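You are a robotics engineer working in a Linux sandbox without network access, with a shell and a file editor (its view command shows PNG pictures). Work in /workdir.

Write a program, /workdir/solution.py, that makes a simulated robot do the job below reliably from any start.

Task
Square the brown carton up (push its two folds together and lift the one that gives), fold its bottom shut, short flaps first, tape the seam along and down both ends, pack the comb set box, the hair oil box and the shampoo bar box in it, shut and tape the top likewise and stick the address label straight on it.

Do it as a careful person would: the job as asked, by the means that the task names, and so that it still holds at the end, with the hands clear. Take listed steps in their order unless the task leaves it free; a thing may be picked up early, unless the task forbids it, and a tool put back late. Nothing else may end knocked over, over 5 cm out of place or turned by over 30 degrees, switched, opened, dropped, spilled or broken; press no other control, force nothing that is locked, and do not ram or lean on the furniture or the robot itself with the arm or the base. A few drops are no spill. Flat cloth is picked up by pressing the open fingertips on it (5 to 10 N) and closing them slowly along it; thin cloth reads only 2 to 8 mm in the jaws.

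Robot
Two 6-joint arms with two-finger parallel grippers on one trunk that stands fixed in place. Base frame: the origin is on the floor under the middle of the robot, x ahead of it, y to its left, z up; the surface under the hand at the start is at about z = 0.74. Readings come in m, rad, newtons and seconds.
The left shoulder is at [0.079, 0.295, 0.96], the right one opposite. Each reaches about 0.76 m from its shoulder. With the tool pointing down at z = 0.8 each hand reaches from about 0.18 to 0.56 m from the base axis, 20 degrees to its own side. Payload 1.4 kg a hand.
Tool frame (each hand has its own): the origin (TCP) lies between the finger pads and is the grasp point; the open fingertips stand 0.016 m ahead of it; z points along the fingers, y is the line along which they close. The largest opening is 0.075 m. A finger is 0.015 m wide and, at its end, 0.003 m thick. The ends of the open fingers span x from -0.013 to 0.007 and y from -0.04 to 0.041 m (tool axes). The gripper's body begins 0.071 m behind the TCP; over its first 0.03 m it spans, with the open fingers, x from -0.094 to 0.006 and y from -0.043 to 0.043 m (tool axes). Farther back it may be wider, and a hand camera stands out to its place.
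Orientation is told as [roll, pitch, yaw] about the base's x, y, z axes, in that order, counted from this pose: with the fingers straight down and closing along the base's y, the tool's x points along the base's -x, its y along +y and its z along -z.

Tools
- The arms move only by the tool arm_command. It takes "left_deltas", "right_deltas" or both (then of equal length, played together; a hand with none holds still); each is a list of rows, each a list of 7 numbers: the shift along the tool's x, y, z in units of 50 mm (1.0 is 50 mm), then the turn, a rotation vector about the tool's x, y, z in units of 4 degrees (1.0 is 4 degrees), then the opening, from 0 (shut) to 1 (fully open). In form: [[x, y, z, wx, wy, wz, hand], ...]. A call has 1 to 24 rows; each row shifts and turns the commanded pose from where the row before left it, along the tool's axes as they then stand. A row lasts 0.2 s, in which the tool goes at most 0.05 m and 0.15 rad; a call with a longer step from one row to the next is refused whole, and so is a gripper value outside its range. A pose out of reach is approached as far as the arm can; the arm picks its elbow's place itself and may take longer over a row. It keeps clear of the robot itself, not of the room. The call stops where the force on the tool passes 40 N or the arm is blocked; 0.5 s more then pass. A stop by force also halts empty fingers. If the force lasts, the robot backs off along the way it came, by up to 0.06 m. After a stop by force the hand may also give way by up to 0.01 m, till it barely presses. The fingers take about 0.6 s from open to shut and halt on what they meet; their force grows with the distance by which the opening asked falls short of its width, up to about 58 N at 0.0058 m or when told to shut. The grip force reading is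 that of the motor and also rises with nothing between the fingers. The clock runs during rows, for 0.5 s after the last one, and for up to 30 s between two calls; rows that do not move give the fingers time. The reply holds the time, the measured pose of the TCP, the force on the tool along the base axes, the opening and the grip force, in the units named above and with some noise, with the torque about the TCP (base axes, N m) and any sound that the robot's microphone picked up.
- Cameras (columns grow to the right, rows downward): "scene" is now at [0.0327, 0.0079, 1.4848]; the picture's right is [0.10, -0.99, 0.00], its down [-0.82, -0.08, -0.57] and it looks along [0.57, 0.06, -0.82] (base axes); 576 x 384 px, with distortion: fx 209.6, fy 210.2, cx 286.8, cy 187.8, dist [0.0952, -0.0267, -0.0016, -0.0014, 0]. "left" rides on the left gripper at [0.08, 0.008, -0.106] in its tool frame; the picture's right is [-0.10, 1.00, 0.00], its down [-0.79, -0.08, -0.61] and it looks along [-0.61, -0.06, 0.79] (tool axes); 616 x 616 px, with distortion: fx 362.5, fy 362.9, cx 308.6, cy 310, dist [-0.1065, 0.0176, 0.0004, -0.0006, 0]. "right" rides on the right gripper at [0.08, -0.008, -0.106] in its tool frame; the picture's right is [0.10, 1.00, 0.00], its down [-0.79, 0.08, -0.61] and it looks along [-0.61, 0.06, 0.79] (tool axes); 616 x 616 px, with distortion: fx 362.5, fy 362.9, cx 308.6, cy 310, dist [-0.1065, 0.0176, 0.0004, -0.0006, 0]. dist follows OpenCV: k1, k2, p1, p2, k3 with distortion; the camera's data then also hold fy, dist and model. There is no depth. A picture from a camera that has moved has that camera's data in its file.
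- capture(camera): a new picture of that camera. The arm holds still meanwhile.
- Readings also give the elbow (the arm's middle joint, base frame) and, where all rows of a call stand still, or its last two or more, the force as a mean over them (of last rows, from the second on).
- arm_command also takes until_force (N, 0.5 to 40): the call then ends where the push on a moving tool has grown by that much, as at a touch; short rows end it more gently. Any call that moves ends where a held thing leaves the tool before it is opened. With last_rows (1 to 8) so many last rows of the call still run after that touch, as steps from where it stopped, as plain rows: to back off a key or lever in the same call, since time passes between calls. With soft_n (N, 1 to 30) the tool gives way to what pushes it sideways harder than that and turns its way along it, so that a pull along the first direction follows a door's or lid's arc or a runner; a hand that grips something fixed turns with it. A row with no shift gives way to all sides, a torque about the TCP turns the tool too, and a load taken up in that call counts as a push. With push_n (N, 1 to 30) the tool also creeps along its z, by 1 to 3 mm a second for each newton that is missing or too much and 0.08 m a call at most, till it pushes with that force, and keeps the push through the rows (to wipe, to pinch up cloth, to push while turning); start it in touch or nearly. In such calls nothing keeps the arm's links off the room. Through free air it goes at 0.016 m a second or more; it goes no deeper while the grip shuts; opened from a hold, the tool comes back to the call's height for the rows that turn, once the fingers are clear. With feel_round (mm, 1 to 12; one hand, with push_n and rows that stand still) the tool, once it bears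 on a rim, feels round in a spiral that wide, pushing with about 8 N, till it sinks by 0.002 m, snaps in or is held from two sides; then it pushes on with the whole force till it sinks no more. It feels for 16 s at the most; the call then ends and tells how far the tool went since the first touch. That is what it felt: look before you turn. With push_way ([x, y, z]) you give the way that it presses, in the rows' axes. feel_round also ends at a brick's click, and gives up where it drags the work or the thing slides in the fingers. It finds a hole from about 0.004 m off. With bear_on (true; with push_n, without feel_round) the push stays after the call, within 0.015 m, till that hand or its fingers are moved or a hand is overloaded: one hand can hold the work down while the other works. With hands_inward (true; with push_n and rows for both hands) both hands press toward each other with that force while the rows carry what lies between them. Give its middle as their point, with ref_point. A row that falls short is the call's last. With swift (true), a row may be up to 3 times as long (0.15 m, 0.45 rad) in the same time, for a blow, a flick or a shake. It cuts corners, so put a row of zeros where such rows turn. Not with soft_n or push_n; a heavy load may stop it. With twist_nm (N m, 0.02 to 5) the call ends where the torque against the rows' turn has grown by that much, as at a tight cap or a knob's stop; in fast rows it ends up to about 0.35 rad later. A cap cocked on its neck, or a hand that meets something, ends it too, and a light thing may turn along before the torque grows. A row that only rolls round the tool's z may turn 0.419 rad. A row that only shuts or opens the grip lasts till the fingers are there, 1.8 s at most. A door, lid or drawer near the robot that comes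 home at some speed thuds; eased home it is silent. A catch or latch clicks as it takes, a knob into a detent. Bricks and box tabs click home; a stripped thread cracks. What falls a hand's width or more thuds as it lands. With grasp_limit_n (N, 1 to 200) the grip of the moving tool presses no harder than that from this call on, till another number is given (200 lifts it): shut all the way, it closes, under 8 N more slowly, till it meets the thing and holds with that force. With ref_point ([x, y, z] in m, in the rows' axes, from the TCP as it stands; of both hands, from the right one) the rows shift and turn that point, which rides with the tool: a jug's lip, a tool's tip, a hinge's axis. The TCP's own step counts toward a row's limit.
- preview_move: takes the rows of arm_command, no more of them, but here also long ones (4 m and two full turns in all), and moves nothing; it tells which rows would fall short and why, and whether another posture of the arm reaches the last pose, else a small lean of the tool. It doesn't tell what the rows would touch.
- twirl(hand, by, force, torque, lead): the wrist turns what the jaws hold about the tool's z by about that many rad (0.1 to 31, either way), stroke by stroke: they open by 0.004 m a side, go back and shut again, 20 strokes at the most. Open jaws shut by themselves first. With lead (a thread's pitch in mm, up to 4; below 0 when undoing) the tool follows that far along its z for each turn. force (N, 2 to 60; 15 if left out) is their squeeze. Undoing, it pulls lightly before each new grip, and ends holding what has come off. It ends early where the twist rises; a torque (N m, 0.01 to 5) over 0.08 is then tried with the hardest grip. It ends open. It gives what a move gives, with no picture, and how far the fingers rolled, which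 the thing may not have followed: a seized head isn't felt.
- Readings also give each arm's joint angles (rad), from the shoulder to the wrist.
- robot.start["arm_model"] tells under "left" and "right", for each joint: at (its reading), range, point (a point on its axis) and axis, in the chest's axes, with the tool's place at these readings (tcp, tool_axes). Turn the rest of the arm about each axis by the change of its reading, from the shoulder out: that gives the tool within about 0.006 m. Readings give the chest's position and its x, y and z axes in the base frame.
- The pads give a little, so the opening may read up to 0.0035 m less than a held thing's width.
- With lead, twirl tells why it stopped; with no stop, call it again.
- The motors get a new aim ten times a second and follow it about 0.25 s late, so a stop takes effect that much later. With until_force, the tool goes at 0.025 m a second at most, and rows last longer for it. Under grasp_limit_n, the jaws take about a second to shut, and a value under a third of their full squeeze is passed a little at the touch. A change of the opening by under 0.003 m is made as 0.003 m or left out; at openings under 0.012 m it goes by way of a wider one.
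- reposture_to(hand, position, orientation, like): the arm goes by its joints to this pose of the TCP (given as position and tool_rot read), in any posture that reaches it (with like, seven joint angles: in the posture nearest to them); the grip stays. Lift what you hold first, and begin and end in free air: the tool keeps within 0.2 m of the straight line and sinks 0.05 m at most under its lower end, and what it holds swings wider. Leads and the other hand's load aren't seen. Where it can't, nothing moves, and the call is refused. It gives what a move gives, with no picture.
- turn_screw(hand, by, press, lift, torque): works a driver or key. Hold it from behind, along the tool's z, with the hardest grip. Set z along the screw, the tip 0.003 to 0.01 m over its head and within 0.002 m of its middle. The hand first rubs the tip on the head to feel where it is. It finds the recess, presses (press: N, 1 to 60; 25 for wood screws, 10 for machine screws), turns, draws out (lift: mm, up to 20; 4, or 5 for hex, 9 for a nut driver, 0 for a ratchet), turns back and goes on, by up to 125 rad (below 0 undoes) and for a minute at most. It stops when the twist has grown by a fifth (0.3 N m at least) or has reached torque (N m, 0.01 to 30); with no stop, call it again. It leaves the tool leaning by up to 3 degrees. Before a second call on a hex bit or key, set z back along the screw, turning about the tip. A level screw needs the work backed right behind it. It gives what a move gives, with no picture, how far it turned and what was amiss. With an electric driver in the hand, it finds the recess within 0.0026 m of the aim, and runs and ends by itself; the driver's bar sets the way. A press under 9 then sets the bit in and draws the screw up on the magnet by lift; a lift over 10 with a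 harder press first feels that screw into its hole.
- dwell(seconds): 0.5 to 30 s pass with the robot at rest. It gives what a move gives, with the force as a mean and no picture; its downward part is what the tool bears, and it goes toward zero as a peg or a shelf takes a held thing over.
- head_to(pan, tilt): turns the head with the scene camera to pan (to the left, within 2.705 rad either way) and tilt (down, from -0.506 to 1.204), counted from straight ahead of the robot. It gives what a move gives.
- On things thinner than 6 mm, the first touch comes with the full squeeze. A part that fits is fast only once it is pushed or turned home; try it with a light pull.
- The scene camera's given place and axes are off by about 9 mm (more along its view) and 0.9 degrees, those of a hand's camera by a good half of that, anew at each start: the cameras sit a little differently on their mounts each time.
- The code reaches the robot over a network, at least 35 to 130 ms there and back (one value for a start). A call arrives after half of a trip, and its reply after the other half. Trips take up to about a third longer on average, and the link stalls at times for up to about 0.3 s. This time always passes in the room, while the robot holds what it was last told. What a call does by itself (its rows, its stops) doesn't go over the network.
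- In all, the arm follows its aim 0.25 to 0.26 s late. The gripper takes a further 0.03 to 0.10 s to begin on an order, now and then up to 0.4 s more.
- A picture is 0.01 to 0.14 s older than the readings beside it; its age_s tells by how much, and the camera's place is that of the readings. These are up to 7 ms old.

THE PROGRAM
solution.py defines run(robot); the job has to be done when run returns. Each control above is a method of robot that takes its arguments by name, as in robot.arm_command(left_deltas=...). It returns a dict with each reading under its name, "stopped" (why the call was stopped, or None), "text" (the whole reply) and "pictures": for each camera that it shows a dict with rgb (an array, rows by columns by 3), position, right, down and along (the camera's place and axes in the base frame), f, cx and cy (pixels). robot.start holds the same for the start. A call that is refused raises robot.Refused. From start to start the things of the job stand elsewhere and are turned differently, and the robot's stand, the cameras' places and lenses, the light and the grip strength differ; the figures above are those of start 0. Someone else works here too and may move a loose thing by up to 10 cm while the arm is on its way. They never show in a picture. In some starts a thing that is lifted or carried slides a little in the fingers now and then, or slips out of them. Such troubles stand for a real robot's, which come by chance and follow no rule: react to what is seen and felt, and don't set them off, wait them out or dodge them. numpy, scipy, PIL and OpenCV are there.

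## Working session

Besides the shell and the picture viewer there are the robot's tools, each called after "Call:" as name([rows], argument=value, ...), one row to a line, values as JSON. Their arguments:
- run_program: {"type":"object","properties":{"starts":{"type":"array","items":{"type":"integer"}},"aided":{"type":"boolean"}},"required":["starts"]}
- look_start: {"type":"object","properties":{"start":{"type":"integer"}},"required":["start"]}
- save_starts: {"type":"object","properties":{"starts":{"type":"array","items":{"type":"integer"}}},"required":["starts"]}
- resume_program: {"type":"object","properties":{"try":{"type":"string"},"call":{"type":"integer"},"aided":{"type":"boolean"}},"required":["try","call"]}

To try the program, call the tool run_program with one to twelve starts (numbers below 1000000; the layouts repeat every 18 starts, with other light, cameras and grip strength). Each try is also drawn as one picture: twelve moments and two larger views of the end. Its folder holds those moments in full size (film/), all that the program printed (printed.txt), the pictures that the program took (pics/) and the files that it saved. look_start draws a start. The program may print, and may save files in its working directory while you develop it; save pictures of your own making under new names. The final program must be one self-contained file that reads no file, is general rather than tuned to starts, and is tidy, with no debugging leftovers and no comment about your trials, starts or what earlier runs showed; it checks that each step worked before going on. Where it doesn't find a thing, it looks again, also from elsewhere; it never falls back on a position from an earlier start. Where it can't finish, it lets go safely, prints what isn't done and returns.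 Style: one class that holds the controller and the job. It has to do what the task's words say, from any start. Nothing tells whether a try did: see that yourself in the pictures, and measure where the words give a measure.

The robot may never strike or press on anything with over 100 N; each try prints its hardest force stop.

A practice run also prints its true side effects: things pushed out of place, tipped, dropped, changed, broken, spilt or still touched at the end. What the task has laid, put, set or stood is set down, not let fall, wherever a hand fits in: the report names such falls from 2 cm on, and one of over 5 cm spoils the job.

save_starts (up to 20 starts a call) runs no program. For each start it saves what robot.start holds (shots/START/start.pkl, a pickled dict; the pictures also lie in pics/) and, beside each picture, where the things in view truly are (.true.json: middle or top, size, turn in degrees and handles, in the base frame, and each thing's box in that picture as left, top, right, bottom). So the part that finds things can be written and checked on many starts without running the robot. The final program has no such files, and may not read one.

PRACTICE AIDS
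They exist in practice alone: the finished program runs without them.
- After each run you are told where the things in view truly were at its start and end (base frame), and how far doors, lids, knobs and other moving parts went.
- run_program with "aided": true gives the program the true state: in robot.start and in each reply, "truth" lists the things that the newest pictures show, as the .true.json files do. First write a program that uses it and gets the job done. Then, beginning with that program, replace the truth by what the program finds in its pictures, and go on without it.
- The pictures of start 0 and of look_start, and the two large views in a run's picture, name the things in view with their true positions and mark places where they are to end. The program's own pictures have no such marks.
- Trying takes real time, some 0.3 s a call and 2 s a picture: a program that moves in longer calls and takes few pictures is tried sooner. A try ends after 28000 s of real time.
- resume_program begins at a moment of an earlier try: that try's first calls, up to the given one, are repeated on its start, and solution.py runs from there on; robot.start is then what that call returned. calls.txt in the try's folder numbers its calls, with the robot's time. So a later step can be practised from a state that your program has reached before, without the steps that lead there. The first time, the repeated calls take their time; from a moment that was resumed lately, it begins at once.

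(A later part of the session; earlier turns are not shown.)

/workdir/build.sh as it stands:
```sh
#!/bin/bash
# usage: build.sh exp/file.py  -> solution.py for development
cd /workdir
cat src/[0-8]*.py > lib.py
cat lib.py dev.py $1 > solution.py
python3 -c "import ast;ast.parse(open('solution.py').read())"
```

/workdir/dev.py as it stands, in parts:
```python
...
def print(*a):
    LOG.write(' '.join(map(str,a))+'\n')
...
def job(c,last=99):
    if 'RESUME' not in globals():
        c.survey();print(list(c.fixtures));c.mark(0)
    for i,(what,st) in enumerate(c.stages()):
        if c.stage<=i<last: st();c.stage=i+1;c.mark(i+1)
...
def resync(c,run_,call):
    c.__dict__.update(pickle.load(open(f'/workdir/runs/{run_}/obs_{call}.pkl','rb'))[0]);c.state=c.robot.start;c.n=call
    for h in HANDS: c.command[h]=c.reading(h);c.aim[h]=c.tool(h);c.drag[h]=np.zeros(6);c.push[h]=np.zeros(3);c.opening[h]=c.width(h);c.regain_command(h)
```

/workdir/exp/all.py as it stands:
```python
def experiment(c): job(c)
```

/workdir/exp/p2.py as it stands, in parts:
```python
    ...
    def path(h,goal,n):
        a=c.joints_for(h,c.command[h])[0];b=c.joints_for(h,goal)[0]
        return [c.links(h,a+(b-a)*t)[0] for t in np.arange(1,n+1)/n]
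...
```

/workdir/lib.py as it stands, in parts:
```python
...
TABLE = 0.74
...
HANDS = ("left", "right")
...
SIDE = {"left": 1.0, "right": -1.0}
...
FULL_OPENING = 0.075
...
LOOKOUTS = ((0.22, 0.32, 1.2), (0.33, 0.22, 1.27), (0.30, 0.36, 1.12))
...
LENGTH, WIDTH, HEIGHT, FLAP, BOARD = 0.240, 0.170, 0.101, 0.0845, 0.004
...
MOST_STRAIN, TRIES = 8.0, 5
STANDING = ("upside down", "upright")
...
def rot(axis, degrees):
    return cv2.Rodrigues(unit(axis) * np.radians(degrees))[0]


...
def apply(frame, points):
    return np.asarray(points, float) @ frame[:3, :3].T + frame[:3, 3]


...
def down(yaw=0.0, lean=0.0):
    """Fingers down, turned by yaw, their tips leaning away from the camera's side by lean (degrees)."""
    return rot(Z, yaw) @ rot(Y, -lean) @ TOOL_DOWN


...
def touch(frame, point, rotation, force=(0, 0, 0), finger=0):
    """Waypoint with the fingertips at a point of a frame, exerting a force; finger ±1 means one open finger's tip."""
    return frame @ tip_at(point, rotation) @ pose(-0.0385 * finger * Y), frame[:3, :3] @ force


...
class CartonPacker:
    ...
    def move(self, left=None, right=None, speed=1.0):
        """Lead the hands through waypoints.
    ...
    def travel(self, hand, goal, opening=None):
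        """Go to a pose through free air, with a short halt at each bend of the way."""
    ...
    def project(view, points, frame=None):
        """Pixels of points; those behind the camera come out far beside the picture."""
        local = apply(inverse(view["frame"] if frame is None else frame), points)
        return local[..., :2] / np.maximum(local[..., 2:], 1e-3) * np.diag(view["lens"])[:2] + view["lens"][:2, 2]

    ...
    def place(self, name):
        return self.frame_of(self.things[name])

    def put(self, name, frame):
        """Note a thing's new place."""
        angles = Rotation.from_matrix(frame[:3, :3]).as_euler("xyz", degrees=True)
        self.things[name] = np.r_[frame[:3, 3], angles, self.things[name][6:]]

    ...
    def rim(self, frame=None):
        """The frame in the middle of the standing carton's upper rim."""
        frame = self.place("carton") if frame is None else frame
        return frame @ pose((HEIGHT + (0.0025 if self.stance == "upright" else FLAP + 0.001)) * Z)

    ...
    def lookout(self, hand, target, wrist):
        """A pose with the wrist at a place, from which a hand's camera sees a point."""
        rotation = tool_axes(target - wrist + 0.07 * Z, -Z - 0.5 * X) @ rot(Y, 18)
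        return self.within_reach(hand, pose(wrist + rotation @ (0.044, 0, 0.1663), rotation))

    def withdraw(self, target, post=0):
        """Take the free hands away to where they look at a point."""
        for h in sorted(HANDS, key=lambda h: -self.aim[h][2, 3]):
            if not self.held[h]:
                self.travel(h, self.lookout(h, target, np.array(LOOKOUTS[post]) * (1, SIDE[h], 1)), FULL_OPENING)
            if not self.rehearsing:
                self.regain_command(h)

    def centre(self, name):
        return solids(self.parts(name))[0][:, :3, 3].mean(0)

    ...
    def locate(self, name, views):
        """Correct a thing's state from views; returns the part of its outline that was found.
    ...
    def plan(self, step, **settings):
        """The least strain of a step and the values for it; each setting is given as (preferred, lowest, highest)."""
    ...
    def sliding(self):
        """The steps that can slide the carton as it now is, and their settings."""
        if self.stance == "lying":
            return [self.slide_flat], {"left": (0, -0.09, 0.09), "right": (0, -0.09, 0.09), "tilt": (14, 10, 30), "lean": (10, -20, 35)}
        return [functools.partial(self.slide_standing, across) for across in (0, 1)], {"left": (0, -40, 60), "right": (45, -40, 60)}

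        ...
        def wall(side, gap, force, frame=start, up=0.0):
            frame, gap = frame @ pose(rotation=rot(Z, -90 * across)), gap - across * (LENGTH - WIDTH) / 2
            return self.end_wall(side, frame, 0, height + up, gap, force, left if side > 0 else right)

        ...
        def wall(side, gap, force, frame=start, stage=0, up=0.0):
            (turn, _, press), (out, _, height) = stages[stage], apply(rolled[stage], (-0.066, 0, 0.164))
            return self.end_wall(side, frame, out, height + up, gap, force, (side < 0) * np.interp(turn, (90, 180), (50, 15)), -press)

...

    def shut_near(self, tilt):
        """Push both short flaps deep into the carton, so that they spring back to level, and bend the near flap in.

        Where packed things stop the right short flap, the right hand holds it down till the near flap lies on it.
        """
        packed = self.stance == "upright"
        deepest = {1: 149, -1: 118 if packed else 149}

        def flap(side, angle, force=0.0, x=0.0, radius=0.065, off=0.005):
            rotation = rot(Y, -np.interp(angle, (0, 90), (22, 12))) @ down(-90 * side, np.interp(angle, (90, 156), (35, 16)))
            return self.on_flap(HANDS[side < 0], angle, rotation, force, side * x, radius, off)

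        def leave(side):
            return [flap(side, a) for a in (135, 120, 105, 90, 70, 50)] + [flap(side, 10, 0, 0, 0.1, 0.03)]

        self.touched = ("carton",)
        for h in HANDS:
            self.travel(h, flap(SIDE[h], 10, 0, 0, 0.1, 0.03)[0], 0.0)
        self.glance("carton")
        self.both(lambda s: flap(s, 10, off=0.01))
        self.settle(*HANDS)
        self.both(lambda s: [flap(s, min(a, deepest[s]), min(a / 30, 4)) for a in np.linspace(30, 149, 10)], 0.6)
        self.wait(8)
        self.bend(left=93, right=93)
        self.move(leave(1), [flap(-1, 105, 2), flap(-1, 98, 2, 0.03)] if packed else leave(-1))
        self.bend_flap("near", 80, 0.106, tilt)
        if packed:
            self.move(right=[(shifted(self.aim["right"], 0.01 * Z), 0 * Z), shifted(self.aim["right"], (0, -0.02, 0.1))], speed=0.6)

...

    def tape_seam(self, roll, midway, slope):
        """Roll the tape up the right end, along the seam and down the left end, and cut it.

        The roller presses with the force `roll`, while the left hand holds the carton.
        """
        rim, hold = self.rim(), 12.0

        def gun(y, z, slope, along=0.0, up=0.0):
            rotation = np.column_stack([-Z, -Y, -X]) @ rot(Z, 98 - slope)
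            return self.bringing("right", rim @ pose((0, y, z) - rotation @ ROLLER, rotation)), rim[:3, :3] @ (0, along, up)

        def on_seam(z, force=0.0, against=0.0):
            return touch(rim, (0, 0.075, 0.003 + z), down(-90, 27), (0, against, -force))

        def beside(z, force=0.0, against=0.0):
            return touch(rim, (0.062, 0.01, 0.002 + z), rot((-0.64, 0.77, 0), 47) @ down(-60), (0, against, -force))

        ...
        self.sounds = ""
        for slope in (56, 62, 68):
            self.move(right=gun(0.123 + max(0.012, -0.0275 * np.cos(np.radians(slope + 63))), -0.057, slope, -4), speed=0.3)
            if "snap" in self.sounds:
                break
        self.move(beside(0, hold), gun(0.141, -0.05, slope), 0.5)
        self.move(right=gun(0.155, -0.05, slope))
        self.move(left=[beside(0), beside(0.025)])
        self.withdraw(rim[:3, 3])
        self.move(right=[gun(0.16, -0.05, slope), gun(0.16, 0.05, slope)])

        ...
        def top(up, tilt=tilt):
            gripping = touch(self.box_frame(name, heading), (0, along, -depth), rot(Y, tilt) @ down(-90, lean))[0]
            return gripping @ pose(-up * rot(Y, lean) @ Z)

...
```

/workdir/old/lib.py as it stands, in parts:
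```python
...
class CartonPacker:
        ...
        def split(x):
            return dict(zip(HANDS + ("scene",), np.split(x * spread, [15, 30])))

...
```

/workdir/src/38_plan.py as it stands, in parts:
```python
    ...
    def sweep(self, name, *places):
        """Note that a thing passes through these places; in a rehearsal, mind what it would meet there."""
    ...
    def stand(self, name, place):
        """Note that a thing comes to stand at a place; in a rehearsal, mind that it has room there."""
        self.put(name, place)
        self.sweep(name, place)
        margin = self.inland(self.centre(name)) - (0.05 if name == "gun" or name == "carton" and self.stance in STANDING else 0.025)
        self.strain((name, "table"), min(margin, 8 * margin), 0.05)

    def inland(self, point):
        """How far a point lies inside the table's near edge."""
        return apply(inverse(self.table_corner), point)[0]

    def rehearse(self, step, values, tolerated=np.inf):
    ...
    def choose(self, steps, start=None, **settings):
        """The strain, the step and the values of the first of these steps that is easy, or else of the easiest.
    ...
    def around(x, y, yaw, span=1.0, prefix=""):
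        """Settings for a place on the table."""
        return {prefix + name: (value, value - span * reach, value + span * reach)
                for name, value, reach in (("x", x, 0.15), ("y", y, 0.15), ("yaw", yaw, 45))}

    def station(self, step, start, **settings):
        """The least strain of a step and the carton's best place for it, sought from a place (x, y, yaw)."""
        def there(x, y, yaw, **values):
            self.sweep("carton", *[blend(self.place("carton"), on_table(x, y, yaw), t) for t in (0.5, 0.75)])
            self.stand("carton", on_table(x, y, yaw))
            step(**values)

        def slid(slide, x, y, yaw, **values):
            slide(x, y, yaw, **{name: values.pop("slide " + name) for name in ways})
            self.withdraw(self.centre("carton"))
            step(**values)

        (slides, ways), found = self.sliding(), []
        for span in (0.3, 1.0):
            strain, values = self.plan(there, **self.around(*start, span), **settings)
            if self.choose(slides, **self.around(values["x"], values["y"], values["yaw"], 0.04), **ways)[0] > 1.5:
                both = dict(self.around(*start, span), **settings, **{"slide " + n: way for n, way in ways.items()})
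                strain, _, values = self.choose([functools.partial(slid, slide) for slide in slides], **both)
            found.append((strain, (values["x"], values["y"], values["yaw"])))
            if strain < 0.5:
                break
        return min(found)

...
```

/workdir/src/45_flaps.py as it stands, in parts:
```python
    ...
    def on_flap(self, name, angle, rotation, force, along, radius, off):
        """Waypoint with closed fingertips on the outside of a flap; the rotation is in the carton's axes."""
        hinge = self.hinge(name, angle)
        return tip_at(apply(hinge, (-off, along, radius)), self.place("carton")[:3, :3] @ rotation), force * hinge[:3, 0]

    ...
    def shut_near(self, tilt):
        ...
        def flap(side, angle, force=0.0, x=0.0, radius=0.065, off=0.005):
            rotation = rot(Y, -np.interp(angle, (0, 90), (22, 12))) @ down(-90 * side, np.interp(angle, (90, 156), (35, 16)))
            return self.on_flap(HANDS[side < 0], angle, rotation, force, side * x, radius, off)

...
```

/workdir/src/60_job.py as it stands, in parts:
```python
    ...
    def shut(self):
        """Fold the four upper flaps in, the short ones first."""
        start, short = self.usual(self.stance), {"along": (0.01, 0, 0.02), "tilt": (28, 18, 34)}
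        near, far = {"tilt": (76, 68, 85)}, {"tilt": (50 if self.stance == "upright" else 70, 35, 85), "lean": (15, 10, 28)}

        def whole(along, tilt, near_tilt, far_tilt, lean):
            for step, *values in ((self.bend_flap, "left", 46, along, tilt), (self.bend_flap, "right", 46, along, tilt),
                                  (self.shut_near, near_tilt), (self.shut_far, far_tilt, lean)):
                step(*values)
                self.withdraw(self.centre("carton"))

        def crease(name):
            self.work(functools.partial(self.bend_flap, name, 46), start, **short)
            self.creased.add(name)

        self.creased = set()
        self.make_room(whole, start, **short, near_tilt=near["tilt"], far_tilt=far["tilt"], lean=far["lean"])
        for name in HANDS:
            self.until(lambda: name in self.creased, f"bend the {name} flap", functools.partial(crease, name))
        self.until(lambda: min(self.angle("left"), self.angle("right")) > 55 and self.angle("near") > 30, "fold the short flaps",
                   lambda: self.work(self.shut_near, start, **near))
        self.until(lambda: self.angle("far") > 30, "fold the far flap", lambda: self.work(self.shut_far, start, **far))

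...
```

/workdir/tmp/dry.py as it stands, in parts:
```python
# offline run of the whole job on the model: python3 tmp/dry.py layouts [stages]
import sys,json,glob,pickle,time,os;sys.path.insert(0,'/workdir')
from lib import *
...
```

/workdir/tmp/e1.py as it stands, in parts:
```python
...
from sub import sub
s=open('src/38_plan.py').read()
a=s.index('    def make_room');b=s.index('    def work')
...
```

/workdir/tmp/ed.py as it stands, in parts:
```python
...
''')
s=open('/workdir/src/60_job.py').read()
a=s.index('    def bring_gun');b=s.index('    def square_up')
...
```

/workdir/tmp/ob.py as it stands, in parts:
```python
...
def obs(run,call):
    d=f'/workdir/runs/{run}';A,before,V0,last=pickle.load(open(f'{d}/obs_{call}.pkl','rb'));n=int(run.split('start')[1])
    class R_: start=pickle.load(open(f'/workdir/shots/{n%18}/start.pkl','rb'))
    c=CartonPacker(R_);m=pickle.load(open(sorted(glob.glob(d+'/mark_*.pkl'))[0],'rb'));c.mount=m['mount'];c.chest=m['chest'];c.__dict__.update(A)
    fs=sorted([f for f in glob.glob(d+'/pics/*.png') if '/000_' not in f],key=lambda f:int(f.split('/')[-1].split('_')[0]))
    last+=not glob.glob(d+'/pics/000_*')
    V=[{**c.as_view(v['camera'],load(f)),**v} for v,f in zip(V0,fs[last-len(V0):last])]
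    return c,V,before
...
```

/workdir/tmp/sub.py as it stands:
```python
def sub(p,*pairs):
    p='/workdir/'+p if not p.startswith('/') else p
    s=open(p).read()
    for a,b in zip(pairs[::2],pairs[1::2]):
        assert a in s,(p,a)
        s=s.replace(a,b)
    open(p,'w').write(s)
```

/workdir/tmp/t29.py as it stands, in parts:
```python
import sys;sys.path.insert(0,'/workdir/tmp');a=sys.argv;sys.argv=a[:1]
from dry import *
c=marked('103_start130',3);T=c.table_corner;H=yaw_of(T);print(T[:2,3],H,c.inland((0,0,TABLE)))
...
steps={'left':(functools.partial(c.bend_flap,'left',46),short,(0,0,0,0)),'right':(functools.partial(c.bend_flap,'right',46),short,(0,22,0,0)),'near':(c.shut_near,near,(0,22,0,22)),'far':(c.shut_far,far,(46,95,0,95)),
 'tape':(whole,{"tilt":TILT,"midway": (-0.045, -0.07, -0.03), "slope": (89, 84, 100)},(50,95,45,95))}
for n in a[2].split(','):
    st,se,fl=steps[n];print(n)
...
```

```bash
cd /workdir; sleep 120; cat tmp/a.log; grep -n "def reach" -A14 src/10_motion.py; grep -n "def joints_for" -A32 src/10_motion.py; grep -n "^def down" -A6 src/00_head.py;  grep -n "^def touch" -A10 src/00_head.py
```

```text
[-0.051  0.492] 45.0 -0.3119999999999994
tape
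  55 (0.55,0.03) 329.5 left-reach@tape_seam+37 | (0.51,0.07) 30.8 arms@lead+1 | (0.47,0.11) 21.8 arms@tape_seam+44 | (0.43,0.15) 21.3 arms@tape_seam+50 | (0.39,0.19) 76.7 right-reach@tape_seam+57
  63 (0.56,0.03) 415.0 right-reach@tape_seam+26 | (0.52,0.07) 106.4 right-reach@tape_seam+26 | (0.47,0.11) 16.1 arms@tape_seam+57 | (0.43,0.16) 17.5 arms@lead+1 | (0.39,0.20) 23.6 arms@lead+1
  70 (0.56,0.03) 883.3 right-reach@tape_seam+26 | (0.52,0.07) 376.1 right-reach@tape_seam+26 | (0.48,0.12) 132.2 right-reach@tape_seam+26 | (0.43,0.16) 37.2 right-reach@tape_seam+26 | (0.39,0.20) 21.0 arms@lead+1
  78 (0.56,0.03) 1726.9 right-reach@tape_seam+26 | (0.52,0.07) 932.3 right-reach@tape_seam+26 | (0.48,0.12) 476.4 right-reach@tape_seam+26 | (0.43,0.16) 238.1 right-reach@tape_seam+26 | (0.39,0.20) 130.6 right-reach@tape_seam+26
far
  13 (0.56,0.03) 0.0  | (0.52,0.07) 0.0  | (0.48,0.12) 2.3 left-reach@bend_flap+8 | (0.43,0.16) 5.5 left-reach@bend_flap+8 | (0.39,0.20) 9.4 left-reach@bend_flap+8
  28 (0.56,0.03) 0.0  | (0.52,0.07) 0.0  | (0.47,0.11) 0.0  | (0.43,0.16) 3.0 left-reach@bend_flap+17 | (0.39,0.20) 11.1 left-body@bend_flap+17
  43 (0.55,0.02) 69.9 right-reach@shut_far+15 | (0.51,0.06) 0.5  | (0.46,0.10) 0.0  | (0.42,0.15) 0.0  | (0.38,0.19) 106.6 left-reach@bend_flap+17
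  55 (0.55,0.03) 627.8 right-reach@shut_far+15 | (0.51,0.07) 229.1 right-reach@shut_far+15 | (0.47,0.11) 53.2 right-reach@shut_far+15 | (0.43,0.15) 3.9 right-reach@shut_far+15 | (0.39,0.19) 6.4 left-body@bend_flap+17
73:    def reach(self, hand, frames):
74-        """The least margin to the joints' limits over these tool poses."""
75-        worst = np.inf
76-        for frame in frames:
77-            q, margin = self.joints_for(hand, shifted(frame, -self.errors[hand][6:9]))
78-            q = q - self.errors[hand][:6]
79-            worst = min(worst, margin, np.min(q - JOINT_LOW), np.min(JOINT_HIGH - q))
80-        return worst
81-
82-    def balls(self, hand, frame, opening, loaded=True):
83-        """Centres and radii of balls that fill an arm, from the fingertips to the upper arm."""
84-        q = self.joints_for(hand, frame)[0]
85-        _, points, axes = self.links(hand, q)
86-        finger = FINGER_BALLS + (0, max(opening, self.size(self.held[hand])[0]) / 2, 0, 0)
87-        on_tool = np.vstack([finger, finger * (1, -1, 1, 1), HAND_BALLS] + [self.carried[hand]] * loaded)
28:    def joints_for(self, hand, frame):
29-        """Joint angles for a tool pose and their least distance from a limit (negative: out of reach)."""
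30-        side = SIDE[hand]
31-        wrist = apply(frame, (-0.044, 0, -0.1663)) - self.chest - (0.06, 0.3 * side, 0)
32-        azimuth = np.arctan2(wrist[1], wrist[0])
33-        c, s = np.cos(azimuth), np.sin(azimuth)
34-        m = np.array([[c, s, 0], [-s, c, 0], [0, 0, 1]]) @ frame[:3, :3] @ TOOL_DOWN
35-        pitch = np.pi + np.arctan2(m[0, 2], m[2, 2])
36-        if pitch > 1.7 * np.pi:
37-            pitch -= 2 * np.pi
38-        sway = -np.arcsin(np.clip(m[1, 2], -1, 1))
39-        roll = np.arctan2(m[1, 0], m[1, 1])
40-        out = np.hypot(wrist[0], wrist[1]) - 0.02 - 0.074 * np.sin(pitch)
41-        up = wrist[2] - 0.074 * np.cos(pitch)
42-        upper, fore = 0.264, np.hypot(0.245, 0.06)
43-        cosine = (out ** 2 + up ** 2 - upper ** 2 - fore ** 2) / (2 * upper * fore)
44-        bend = np.arccos(np.clip(cosine, -1, 1))
45-        shoulder = np.arctan2(out, up) - np.arctan2(fore * np.sin(bend), upper + fore * np.cos(bend))
46-        elbow = bend + np.arctan2(0.06, 0.245)
47-        q = np.array([-side * azimuth, shoulder, elbow, pitch - shoulder - elbow, np.pi / 2 + side * sway, side * roll])
48-        margin = min(np.min(q - JOINT_LOW), np.min(JOINT_HIGH - q), 1.2 * (0.985 - cosine), 4 * (0.985 - cosine))
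49-        return q, margin
50-
51-    def torques(self, hand, q, *loads):
52-        """Joint torques from forces, each given with its point of attack in the tool's frame."""
53-        frame, points, axes = self.links(hand, q)
54-        return np.sum(axes * sum(np.cross(apply(frame, at) - points, force) for force, at in loads), axis=1)
55-
56-    def sag(self, hand, q):
57-        """How far the weight of the hand and its load bends each joint beyond its reading."""
58-        weight, centre = self.load[hand]
59-        return JOINT_FLEX * self.torques(hand, q, (-11.0 * Z, (-0.04, 0, -0.13)), (-weight * Z, centre))
60-
156:def down(yaw=0.0, lean=0.0):
157-    """Fingers down, turned by yaw, their tips leaning away from the camera's side by lean (degrees)."""
158-    return rot(Z, yaw) @ rot(Y, -lean) @ TOOL_DOWN
159-
160-
161-def tip_at(point, rotation):
162-    """Tool pose that puts the fingertips at a point."""
166:def touch(frame, point, rotation, force=(0, 0, 0), finger=0):
167-    """Waypoint with the fingertips at a point of a frame, exerting a force; finger ±1 means one open finger's tip."""
168-    return frame @ tip_at(point, rotation) @ pose(-0.0385 * finger * Y), frame[:3, :3] @ force
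169-
170-
171-def solids(boxes):
172-    """Frames and sizes of a list of boxes, as two arrays."""
173-    return np.array([b[0] for b in boxes]).reshape(-1, 4, 4), np.array([b[1] for b in boxes], float).reshape(-1, 3)
174-
175-
176-def distances(points, frames, sizes):
```

```bash
cd /workdir; pkill -f t29.py; python3 - <<'E'
s=open('lib.py').read()
def r(a,b):
    global s
    assert s.count(a)==1,a; s=s.replace(a,b)
r('def shut_near(self, tilt):','def shut_near(self, tilt, swing=0, swl=0):')
r('rotation = rot(Y, -np.interp(angle, (0, 90), (22, 12))) @ down(-90 * side,','rotation = rot(Z, swing if side < 0 else swl) @ rot(Y, -np.interp(angle, (0, 90), (22, 12))) @ down(-90 * side,')
r('def tape_seam(self, roll, midway, slope):','def tape_seam(self, roll, midway, slope, az=0, lean=47, spin=0, hy=0.01, az0=0, lean0=27):')
r('touch(rim, (0.062, 0.01, 0.002 + z), rot((-0.64, 0.77, 0), 47) @ down(-60),','touch(rim, (0.062, hy, 0.002 + z), rot(Z, az) @ rot((-0.64, 0.77, 0), lean) @ down(-60 + spin),')
r('down(-90, 27), (0, against','down(-90 + az0, lean0), (0, against')
import os;os.makedirs('/tmp/l4',exist_ok=True);open('/tmp/l4/lib.py','w').write(s)
d=open('tmp/dry.py').read().replace("sys.path.insert(0,'/workdir')","sys.path.insert(0,'/tmp/l4')");open('/tmp/l4/dry.py','w').write(d)
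t=open('tmp/t29.py').read().replace("'/workdir/tmp'","'/tmp/l4'").split("for n in a[2]")[0]+'''
n=a[2];st,se,fl=steps[n]
se.update({'near':dict(swing=(0,-60,60),swl=(0,-60,60)),'tape':dict(az=(0,-60,60),lean=(47,25,55),spin=(0,-60,60),hy=(.01,-.05,.06),az0=(0,-50,50),lean0=(27,10,35))}[n])
for yaw,u in {'near':((13,-.06),(20,-.03),(28,-.06),(28,-.12),(20,-.09),(35,-.06),(43,-.06)),'tape':((55,0),(63,0),(45,0),(55,.06),(63,.06))}[n]:
    x,y,_=place(u,yaw,.06);c.things['carton']=np.r_[x,y,TABLE,0,0,yaw,90,fl]
    for h in HANDS: c.aim[h]=c.lookout(h,c.centre('carton'),np.array(LOOKOUTS[0])*(1,SIDE[h],1))
    s,v=c.plan(st,**se);print(f"({x:.2f},{y:.2f},{yaw}) {s:.1f}",{k:round(b,2 if abs(b)<1 else 0) for k,b in v.items()},top(c),flush=True)
'''
open('/tmp/l4/t.py','w').write(t)
E
(timeout 400 python3 /tmp/l4/t.py upside_down tape > tmp/a.log 2>&1 &); timeout 400 python3 /tmp/l4/t.py upside_down near; sleep 100; cat tmp/a.log
```

```text
[-0.051  0.492] 45.0 -0.3119999999999994
(0.52,0.07,13) 20.1 {'tilt': 83.0, 'swing': -10.0, 'swl': -10.0} left-reach=20.0@bend_flap+22
(0.50,0.09,20) 0.4 {'tilt': 83.0, 'swing': -14.0, 'swl': -21.0} left-reach=0.2@bend_flap+17 right-reach=0.2@shut_near+21
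(0.52,0.07,28) 10.4 {'tilt': 76.0, 'swing': -33.0, 'swl': -34.0} right-reach=10.4@shut_near+21
(0.56,0.03,28) 73.0 {'tilt': 76.0, 'swing': -38.0, 'swl': -32.0} right-reach=73.0@shut_near+21
(0.54,0.05,20) 9.9 {'tilt': 79.0, 'swing': -28.0, 'swl': -33.0} right-reach=9.9@shut_near+21
(0.51,0.07,35) 24.5 {'tilt': 75.0, 'swing': -41.0, 'swl': -32.0} right-reach=24.5@shut_near+21
(0.51,0.06,43) 43.3 {'tilt': 76.0, 'swing': -56.0, 'swl': -25.0} right-reach=43.3@shut_near+21
[-0.051  0.492] 45.0 -0.3119999999999994
(0.47,0.11,55) 11.0 {'tilt': 5.0, 'midway': -0.04, 'slope': 89.0, 'az': 51.0, 'lean': 47.0, 'spin': -3.0, 'hy': 0.04, 'az0': -1.0, 'lean0': 27.0} arms=10.1@tape_seam+57 right-reach=0.8@grip_gun+9
(0.47,0.11,63) 16.1 {'tilt': 25.0, 'midway': -0.04, 'slope': 89.0, 'az': -2.0, 'lean': 48.0, 'spin': 0.56, 'hy': 0.01, 'az0': 0.07, 'lean0': 27.0} arms=10.0@tape_seam+57 right-reach=5.6@tape_seam+26 right-tilt=0.5@take_gun+3
(0.46,0.10,45) 21.0 {'tilt': 23.0, 'midway': -0.05, 'slope': 89.0, 'az': 55.0, 'lean': 47.0, 'spin': 0.11, 'hy': 0.01, 'az0': -5.0, 'lean0': 27.0} arms=19.7@lead+1 right-reach=0.8@tape_seam+57 right-tilt=0.4@take_gun+3
(0.43,0.15,55) 21.1 {'tilt': 5.0, 'midway': -0.04, 'slope': 89.0, 'az': -3.0, 'lean': 48.0, 'spin': 6.0, 'hy': -0.0, 'az0': -3.0, 'lean0': 27.0} arms=20.3@tape_seam+57 right-reach=0.8@grip_gun+9
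```

```bash
cd /workdir; n=$(grep -n "def tape_seam" lib.py | cut -d: -f1); for k in 26 37 44 50 57; do sed -n "$((n+k))p" lib.py; done; cat tmp/a.log | tail -2; grep -n "def travel" -A75 src/15_travel.py | head -90;  grep -n "def way" -A3 src/15_travel.py
```

```text
        self.travel("right", gun(-0.17, -0.02, 90)[0])
        self.move(left=[on_seam(0), shifted(on_seam(0.03)[0], 0.01 * rim[:3, 1]), (*beside(0.025), 0.0), beside(0.01)])
            self.move(beside(0, hold, 0.55 * force), gun(0.135, -0.019, 41, -force, -1), 0.5)
            self.move(right=gun(0.123 + max(0.012, -0.0275 * np.cos(np.radians(slope + 63))), -0.057, slope, -4), speed=0.3)
        self.move(right=[gun(0.16, -0.05, slope), gun(0.16, 0.05, slope)])
(0.46,0.10,45) 21.0 {'tilt': 23.0, 'midway': -0.05, 'slope': 89.0, 'az': 55.0, 'lean': 47.0, 'spin': 0.11, 'hy': 0.01, 'az0': -5.0, 'lean0': 27.0} arms=19.7@lead+1 right-reach=0.8@tape_seam+57 right-tilt=0.4@take_gun+3
(0.43,0.15,55) 21.1 {'tilt': 5.0, 'midway': -0.04, 'slope': 89.0, 'az': -3.0, 'lean': 48.0, 'spin': 6.0, 'hy': -0.0, 'az0': -3.0, 'lean0': 27.0} arms=20.3@tape_seam+57 right-reach=0.8@grip_gun+9
48:    def travel(self, hand, goal, opening=None):
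49-        """Go to a pose through free air, with a short halt at each bend of the way."""
50-        opening = self.opening[hand] if opening is None else opening
51-        if self.rehearsing:
52-            return self.judge({hand: [(opening, 0 * Z, goal)]})
53-        for tries_left in (2, 1, 0):
54-            narrow = min(opening, self.opening[hand])
55-            stops = self.way(hand, goal, narrow)
56-            self.check(stops, f"the {hand} arm finds no free way")
57-            legs = [list(self.by_joints(hand, start, end)) for start, end in zip(stops, stops[1:])]
58-            path = [frame for leg in legs for frame in leg + leg[-1:]][:-2]
59-            try:
60-                self.move(**{hand: [(frame, narrow, 0 * Z) for frame in path] + [(goal, opening, 0 * Z)]}, speed=1.25)
61-                return self.regain_command(hand) if hand in self.astray else None
62-            except Failed:
63-                if self.state["stopped"] or not tries_left:
64-                    raise
65-
66-    def regain_command(self, hand):
67-        """A pose out of reach leaves the robot with a command that is not known; tell it the present one outright."""
68-        frame = self.command[hand]
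69-        lag = self.joints_for(hand, frame)[0] - self.pushing(hand, self.joints_for(hand, self.reading(hand))[0])
70-        if hand not in self.astray and np.abs(lag).max() < 0.045:
71-            return
72-        with contextlib.suppress(Failed):
73-            self.call("reposture_to", hand=hand, position=frame[:3, 3].tolist(), like=self.state[hand + "_joint angles"],
74-                      orientation=Rotation.from_matrix(frame[:3, :3] @ TOOL_DOWN).as_euler("xyz").tolist())
75-            self.astray.discard(hand)
9:    def way(self, hand, goal, opening):
10-        """Joint angles that lead to a goal clear of everything known, or None. A tree of ways grows from each end."""
11-        other, boxes, ends = HANDS[hand == "left"], self.surroundings(), (self.aim[hand], goal)
12-        other = self.balls(other, self.aim[other], self.opening[other])
```

```bash
cd /workdir; pkill -f l4/t.py; python3 - <<'E'
s=open('/tmp/l4/lib.py').read()
def r(a,b):
    global s
    assert s.count(a)==1,a; s=s.replace(a,b)
r('''        self.withdraw(rim[:3, 3])
        self.move(right=[gun(0.16''','''        self.travel("left", self.lookout("left", rim[:3, 3], LOOKOUTS[0] + np.array([0.05, 0.18, 0.03])), FULL_OPENING)
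        self.move(right=[gun(0.16''')
open('/tmp/l4/lib.py','w').write(s)
t=open('/tmp/l4/t.py').read().replace("'tape':((55,0),(63,0),(45,0),(55,.06),(63,.06))","'tape':eval(a[3]) if n=='tape' else 0").replace(",az0=(0,-50,50),lean0=(27,10,35)","").replace("lean=(47,25,55),spin=(0,-60,60),hy=(.01,-.05,.06)","hy=(.01,-.05,.06)")
open('/tmp/l4/t.py','w').write(t)
E
(timeout 300 python3 /tmp/l4/t.py upside_down tape "((55,0),(60,0.01),(50,0))" > tmp/a.log 2>&1 &); timeout 300 python3 /tmp/l4/t.py upside_down tape "((63,.05),(58,.04),(68,.09))"; sleep 20; cat tmp/a.log
```

```text
[-0.051  0.492] 45.0 -0.3119999999999994
(0.44,0.15,63) 8.9 {'tilt': 6.0, 'midway': -0.05, 'slope': 89.0, 'az': 52.0, 'hy': 0.05} arms=8.1@lead+1 right-reach=0.8@grip_gun+9
(0.44,0.14,58) 12.5 {'tilt': 6.0, 'midway': -0.04, 'slope': 89.0, 'az': 58.0, 'hy': 0.06} arms=11.6@lead+1 right-reach=0.8@grip_gun+9
(0.41,0.18,68) 12.7 {'tilt': 17.0, 'midway': -0.04, 'slope': 89.0, 'az': -16.0, 'hy': -0.05} arms=11.2@tape_seam+44 right-reach=0.9@tape_seam+26 left-reach=0.4@tape_seam+55 right-tilt=0.2@take_gun+3
[-0.051  0.492] 45.0 -0.3119999999999994
(0.47,0.11,55) 9.0 {'tilt': 6.0, 'midway': -0.05, 'slope': 89.0, 'az': 52.0, 'hy': 0.05} arms=8.1@tape_seam+50 right-reach=0.8@grip_gun+9
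(0.47,0.12,60) 8.6 {'tilt': 6.0, 'midway': -0.04, 'slope': 89.0, 'az': 53.0, 'hy': 0.04} arms=7.7@tape_seam+50 right-reach=0.8@grip_gun+9
(0.47,0.11,50) 11.6 {'tilt': 6.0, 'midway': -0.04, 'slope': 89.0, 'az': 57.0, 'hy': 0.06} arms=10.7@tape_seam+50 right-reach=0.8@grip_gun+9
```

```bash
cd /workdir; pkill -f l4/t.py; python3 - <<'E'
import sys;sys.path.insert(0,'tmp')
from sub import sub
sub('src/38_plan.py','''        """Note that a thing comes to stand at a place; in a rehearsal, mind that it has room there."""
        self.put(name, place)
        self.sweep(name, place)
        margin = self.inland(self.centre(name)) - (0.05 if name == "gun" or name == "carton" and self.stance in STANDING else 0.025)
''','''        """Note that a thing comes to stand at a place; in a rehearsal, mind that it has room there.

        The standing carton needs the table under at least half of its near wall.
        """
        self.put(name, place)
        self.sweep(name, place)
        margin = self.inland(self.centre(name)) - (0.05 if name == "gun" else 0.025)
        if name == "carton" and self.stance in STANDING:
            margin = min(margin - 0.025, self.inland(apply(place, -WIDTH / 2 * X)) - 0.005)
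''','''        (slides, ways), found = self.sliding(), []
''','''        (slides, ways), found = self.sliding(), [(np.inf, start)]
''','''            if self.choose(slides, **self.around(values["x"]''','''            if strain > MOST_STRAIN:
                continue
            if self.choose(slides, **self.around(values["x"]''')
sub('src/45_flaps.py','def shut_near(self, tilt):','def shut_near(self, tilt, swing):',
'''            return self.on_flap(HANDS[side < 0], angle, rotation, force,''','''            return self.on_flap(HANDS[side < 0], angle, rot(Z, -swing * (side < 0)) @ rotation, force,''')
sub('src/60_job.py','''        near, far = {"tilt": (76, 68, 85)}, {"tilt": (50 if self.stance == "upright" else 70, 35, 85), "lean": (15, 10, 28)}
''','''        near = {"tilt": (76, 68, 85), "swing": (0, -1, 20)}
        far = {"tilt": (50 if self.stance == "upright" else 70, 35, 85), "lean": (15, 10, 28)}
''','(self.shut_near, near_tilt),','(self.shut_near, near_tilt, 0),')
E
./build.sh exp/all.py; rm -rf runs/dry*; (python3 -u tmp/dry.py 103_start130:3 13 0.3 > tmp/d4.log 2>&1 &); cat > tmp/t30.py <<'E'
import sys;sys.path.insert(0,'/workdir/tmp')
from ob import *
c,V,before=obs('103_start197',618)
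c.things['carton']=before.copy();print(c.locate('carton',V),c.things['carton'])
c,V,before=obs('103_start130',285)
ims=[]
for v in V:
    im=v['rgb'].copy()
    for q in c.project(v,apply(c.table_corner,np.array([(0,-y,0) for y in np.arange(0,1.3,.01)]))):
        if abs(q).max()<2000: cv2.circle(im,tuple(int(x) for x in q),1,(0,255,0),-1)
    ims.append(np.pad(im,((0,616-len(im)),(0,0),(0,0))))
cv2.imwrite('tmp/m.png',np.hstack(ims[1:])[...,::-1])
E
python3 tmp/t30.py
```

```text
0.6415094339622641 [ 0.292  -0.2625  0.74    0.      0.      2.7313 92.1507  0.      0.      0.      0.    ]
```

View /workdir/tmp/m.png

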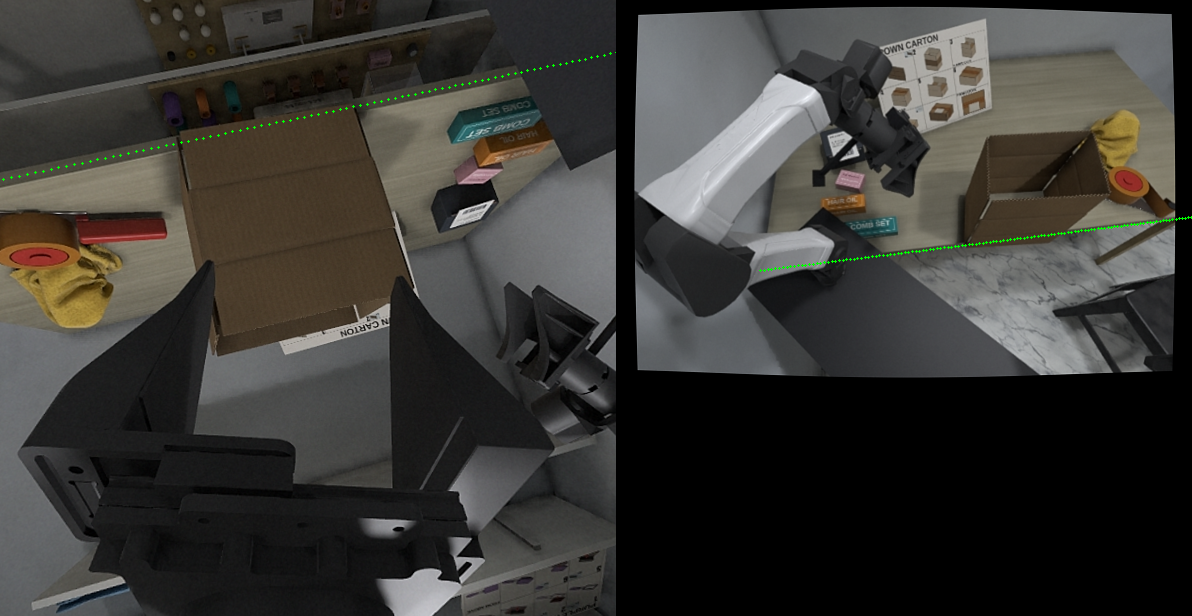

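```bash
cd /workdir; cat > exp/x.py <<'E'
RESUME='103_start197 5'
def experiment(c):
    resync(c,'103_start197',612); job(c)
E
./build.sh exp/x.py
```

```text
(no output)
```

Call:
resume_program(try="103_start197", call=612, aided=true)

```text
start 197: the program ran to its end; ended at 1645 s after 298 calls; force stops 0; side effects: none; picture: runs/104_start197/film.png
truly, at the start (base frame, m): brown carton middle [0.388, -0.263, 0.742], turned -122.0 degrees; comb set box middle [0.536, 0.074, 0.753], turned -146.0 degrees; brown carton inside top [0.351, -0.239, 0.828], turned -122.0 degrees; hair oil box middle [0.519, -0.074, 0.76], turned -131.0 degrees; shampoo bar box middle [0.552, -0.155, 0.756], turned -151.0 degrees; address label middle [0.675, -0.161, 0.815], turned -138.0 degrees; brown carton back bottom flap middle [0.218, -0.356, 0.752], turned to 0.0 degrees (shut 90.0, open 0.0); brown carton back wall middle [0.297, -0.407, 0.752], turned to 178.0 degrees (shut 90.0, open 0.0); brown carton front bottom flap middle [0.309, -0.213, 0.742], turned to 0.0 degrees (shut 90.0, open 0.0); brown carton left bottom flap middle [0.331, -0.185, 0.749], turned to 0.0 degrees (shut 90.0, open 0.0); brown carton left wall middle [0.407, -0.233, 0.749], turned to 2.0 degrees (shut 90.0, open 0.0); brown carton back top flap middle [0.377, -0.457, 0.752], turned to 0.0 degrees (shut 90.0, open 0.0); brown carton front top flap middle [0.468, -0.313, 0.742], turned to 0.0 degrees (shut 90.0, open 0.0); brown carton left top flap middle [0.483, -0.282, 0.749], turned to 0.0 degrees (shut 90.0, open 0.0); red tape gun middle [0.113, -0.566, 0.769], turned -34.0 degrees; carton leaflet middle [0.585, -0.616, 0.873], turned -152.0 degrees
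truly, at the end (base frame, m): brown carton middle [0.45, -0.177, 0.792], turned -55.0 degrees; comb set box middle [0.441, -0.237, 0.76], turned 121.0 degrees; brown carton inside top [0.379, -0.227, 0.748], turned -55.0 degrees; hair oil box middle [0.386, -0.262, 0.767], turned 125.0 degrees; shampoo bar box middle [0.568, -0.146, 0.756], turned -146.0 degrees; address label middle [0.675, -0.161, 0.815], turned -138.0 degrees; brown carton back top flap middle [0.312, -0.282, 0.886], turned to 1.1 degrees (shut 90.0, open 0.0); brown carton left top flap middle [0.31, -0.129, 0.882], turned to -1.3 degrees (shut 90.0, open 0.0); brown carton back wall middle [0.311, -0.282, 0.792], turned to 92.2 degrees (shut 90.0, open 0.0); brown carton right top flap middle [0.45, -0.329, 0.882], turned to 0.1 degrees (shut 90.0, open 0.0); brown carton front top flap middle [0.45, -0.177, 0.886], turned to -0.4 degrees (shut 90.0, open 0.0); brown carton left wall middle [0.31, -0.13, 0.792], turned to 87.8 degrees (shut 90.0, open 0.0); brown carton back bottom flap middle [0.347, -0.258, 0.742], turned to 90.2 degrees (shut 90.0, open 0.0); brown carton right wall middle [0.45, -0.33, 0.792], turned to 87.8 degrees (shut 90.0, open 0.0); brown carton left bottom flap middle [0.336, -0.165, 0.748], turned to 92.9 degrees (shut 90.0, open 0.0); brown carton right bottom flap middle [0.424, -0.295, 0.746], turned to 89.9 degrees (shut 90.0, open 0.0)
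truly, parts that move: brown carton back bottom flap turns from 90 (shut) to 0 (open) degrees: 0 at the start, -12.1 to 90.4 on the way, 90.2 at the end; brown carton back wall turns from 90 (shut) to 0 (open) degrees: 178 at the start, 46 to 178 on the way, 92.2 at the end; brown carton front bottom flap turns from 90 (shut) to 0 (open) degrees: 0 at the start, -5.5 to 90.6 on the way, 90.2 at the end; brown carton left bottom flap turns from 90 (shut) to 0 (open) degrees: 0 at the start, -0.7 to 163.1 on the way, 92.9 at the end; brown carton left wall turns from 90 (shut) to 0 (open) degrees: 2 at the start, 2 to 134 on the way, 87.8 at the end; brown carton back top flap turns from 90 (shut) to 0 (open) degrees: 0 at the start, 0 to 3.8 on the way, 1.1 at the end; brown carton front top flap turns from 90 (shut) to 0 (open) degrees: 0 at the start, -2.3 to 2 on the way, -0.4 at the end; brown carton left top flap turns from 90 (shut) to 0 (open) degrees: 0 at the start, -1.3 to 0.2 on the way, -1.3 at the end
```

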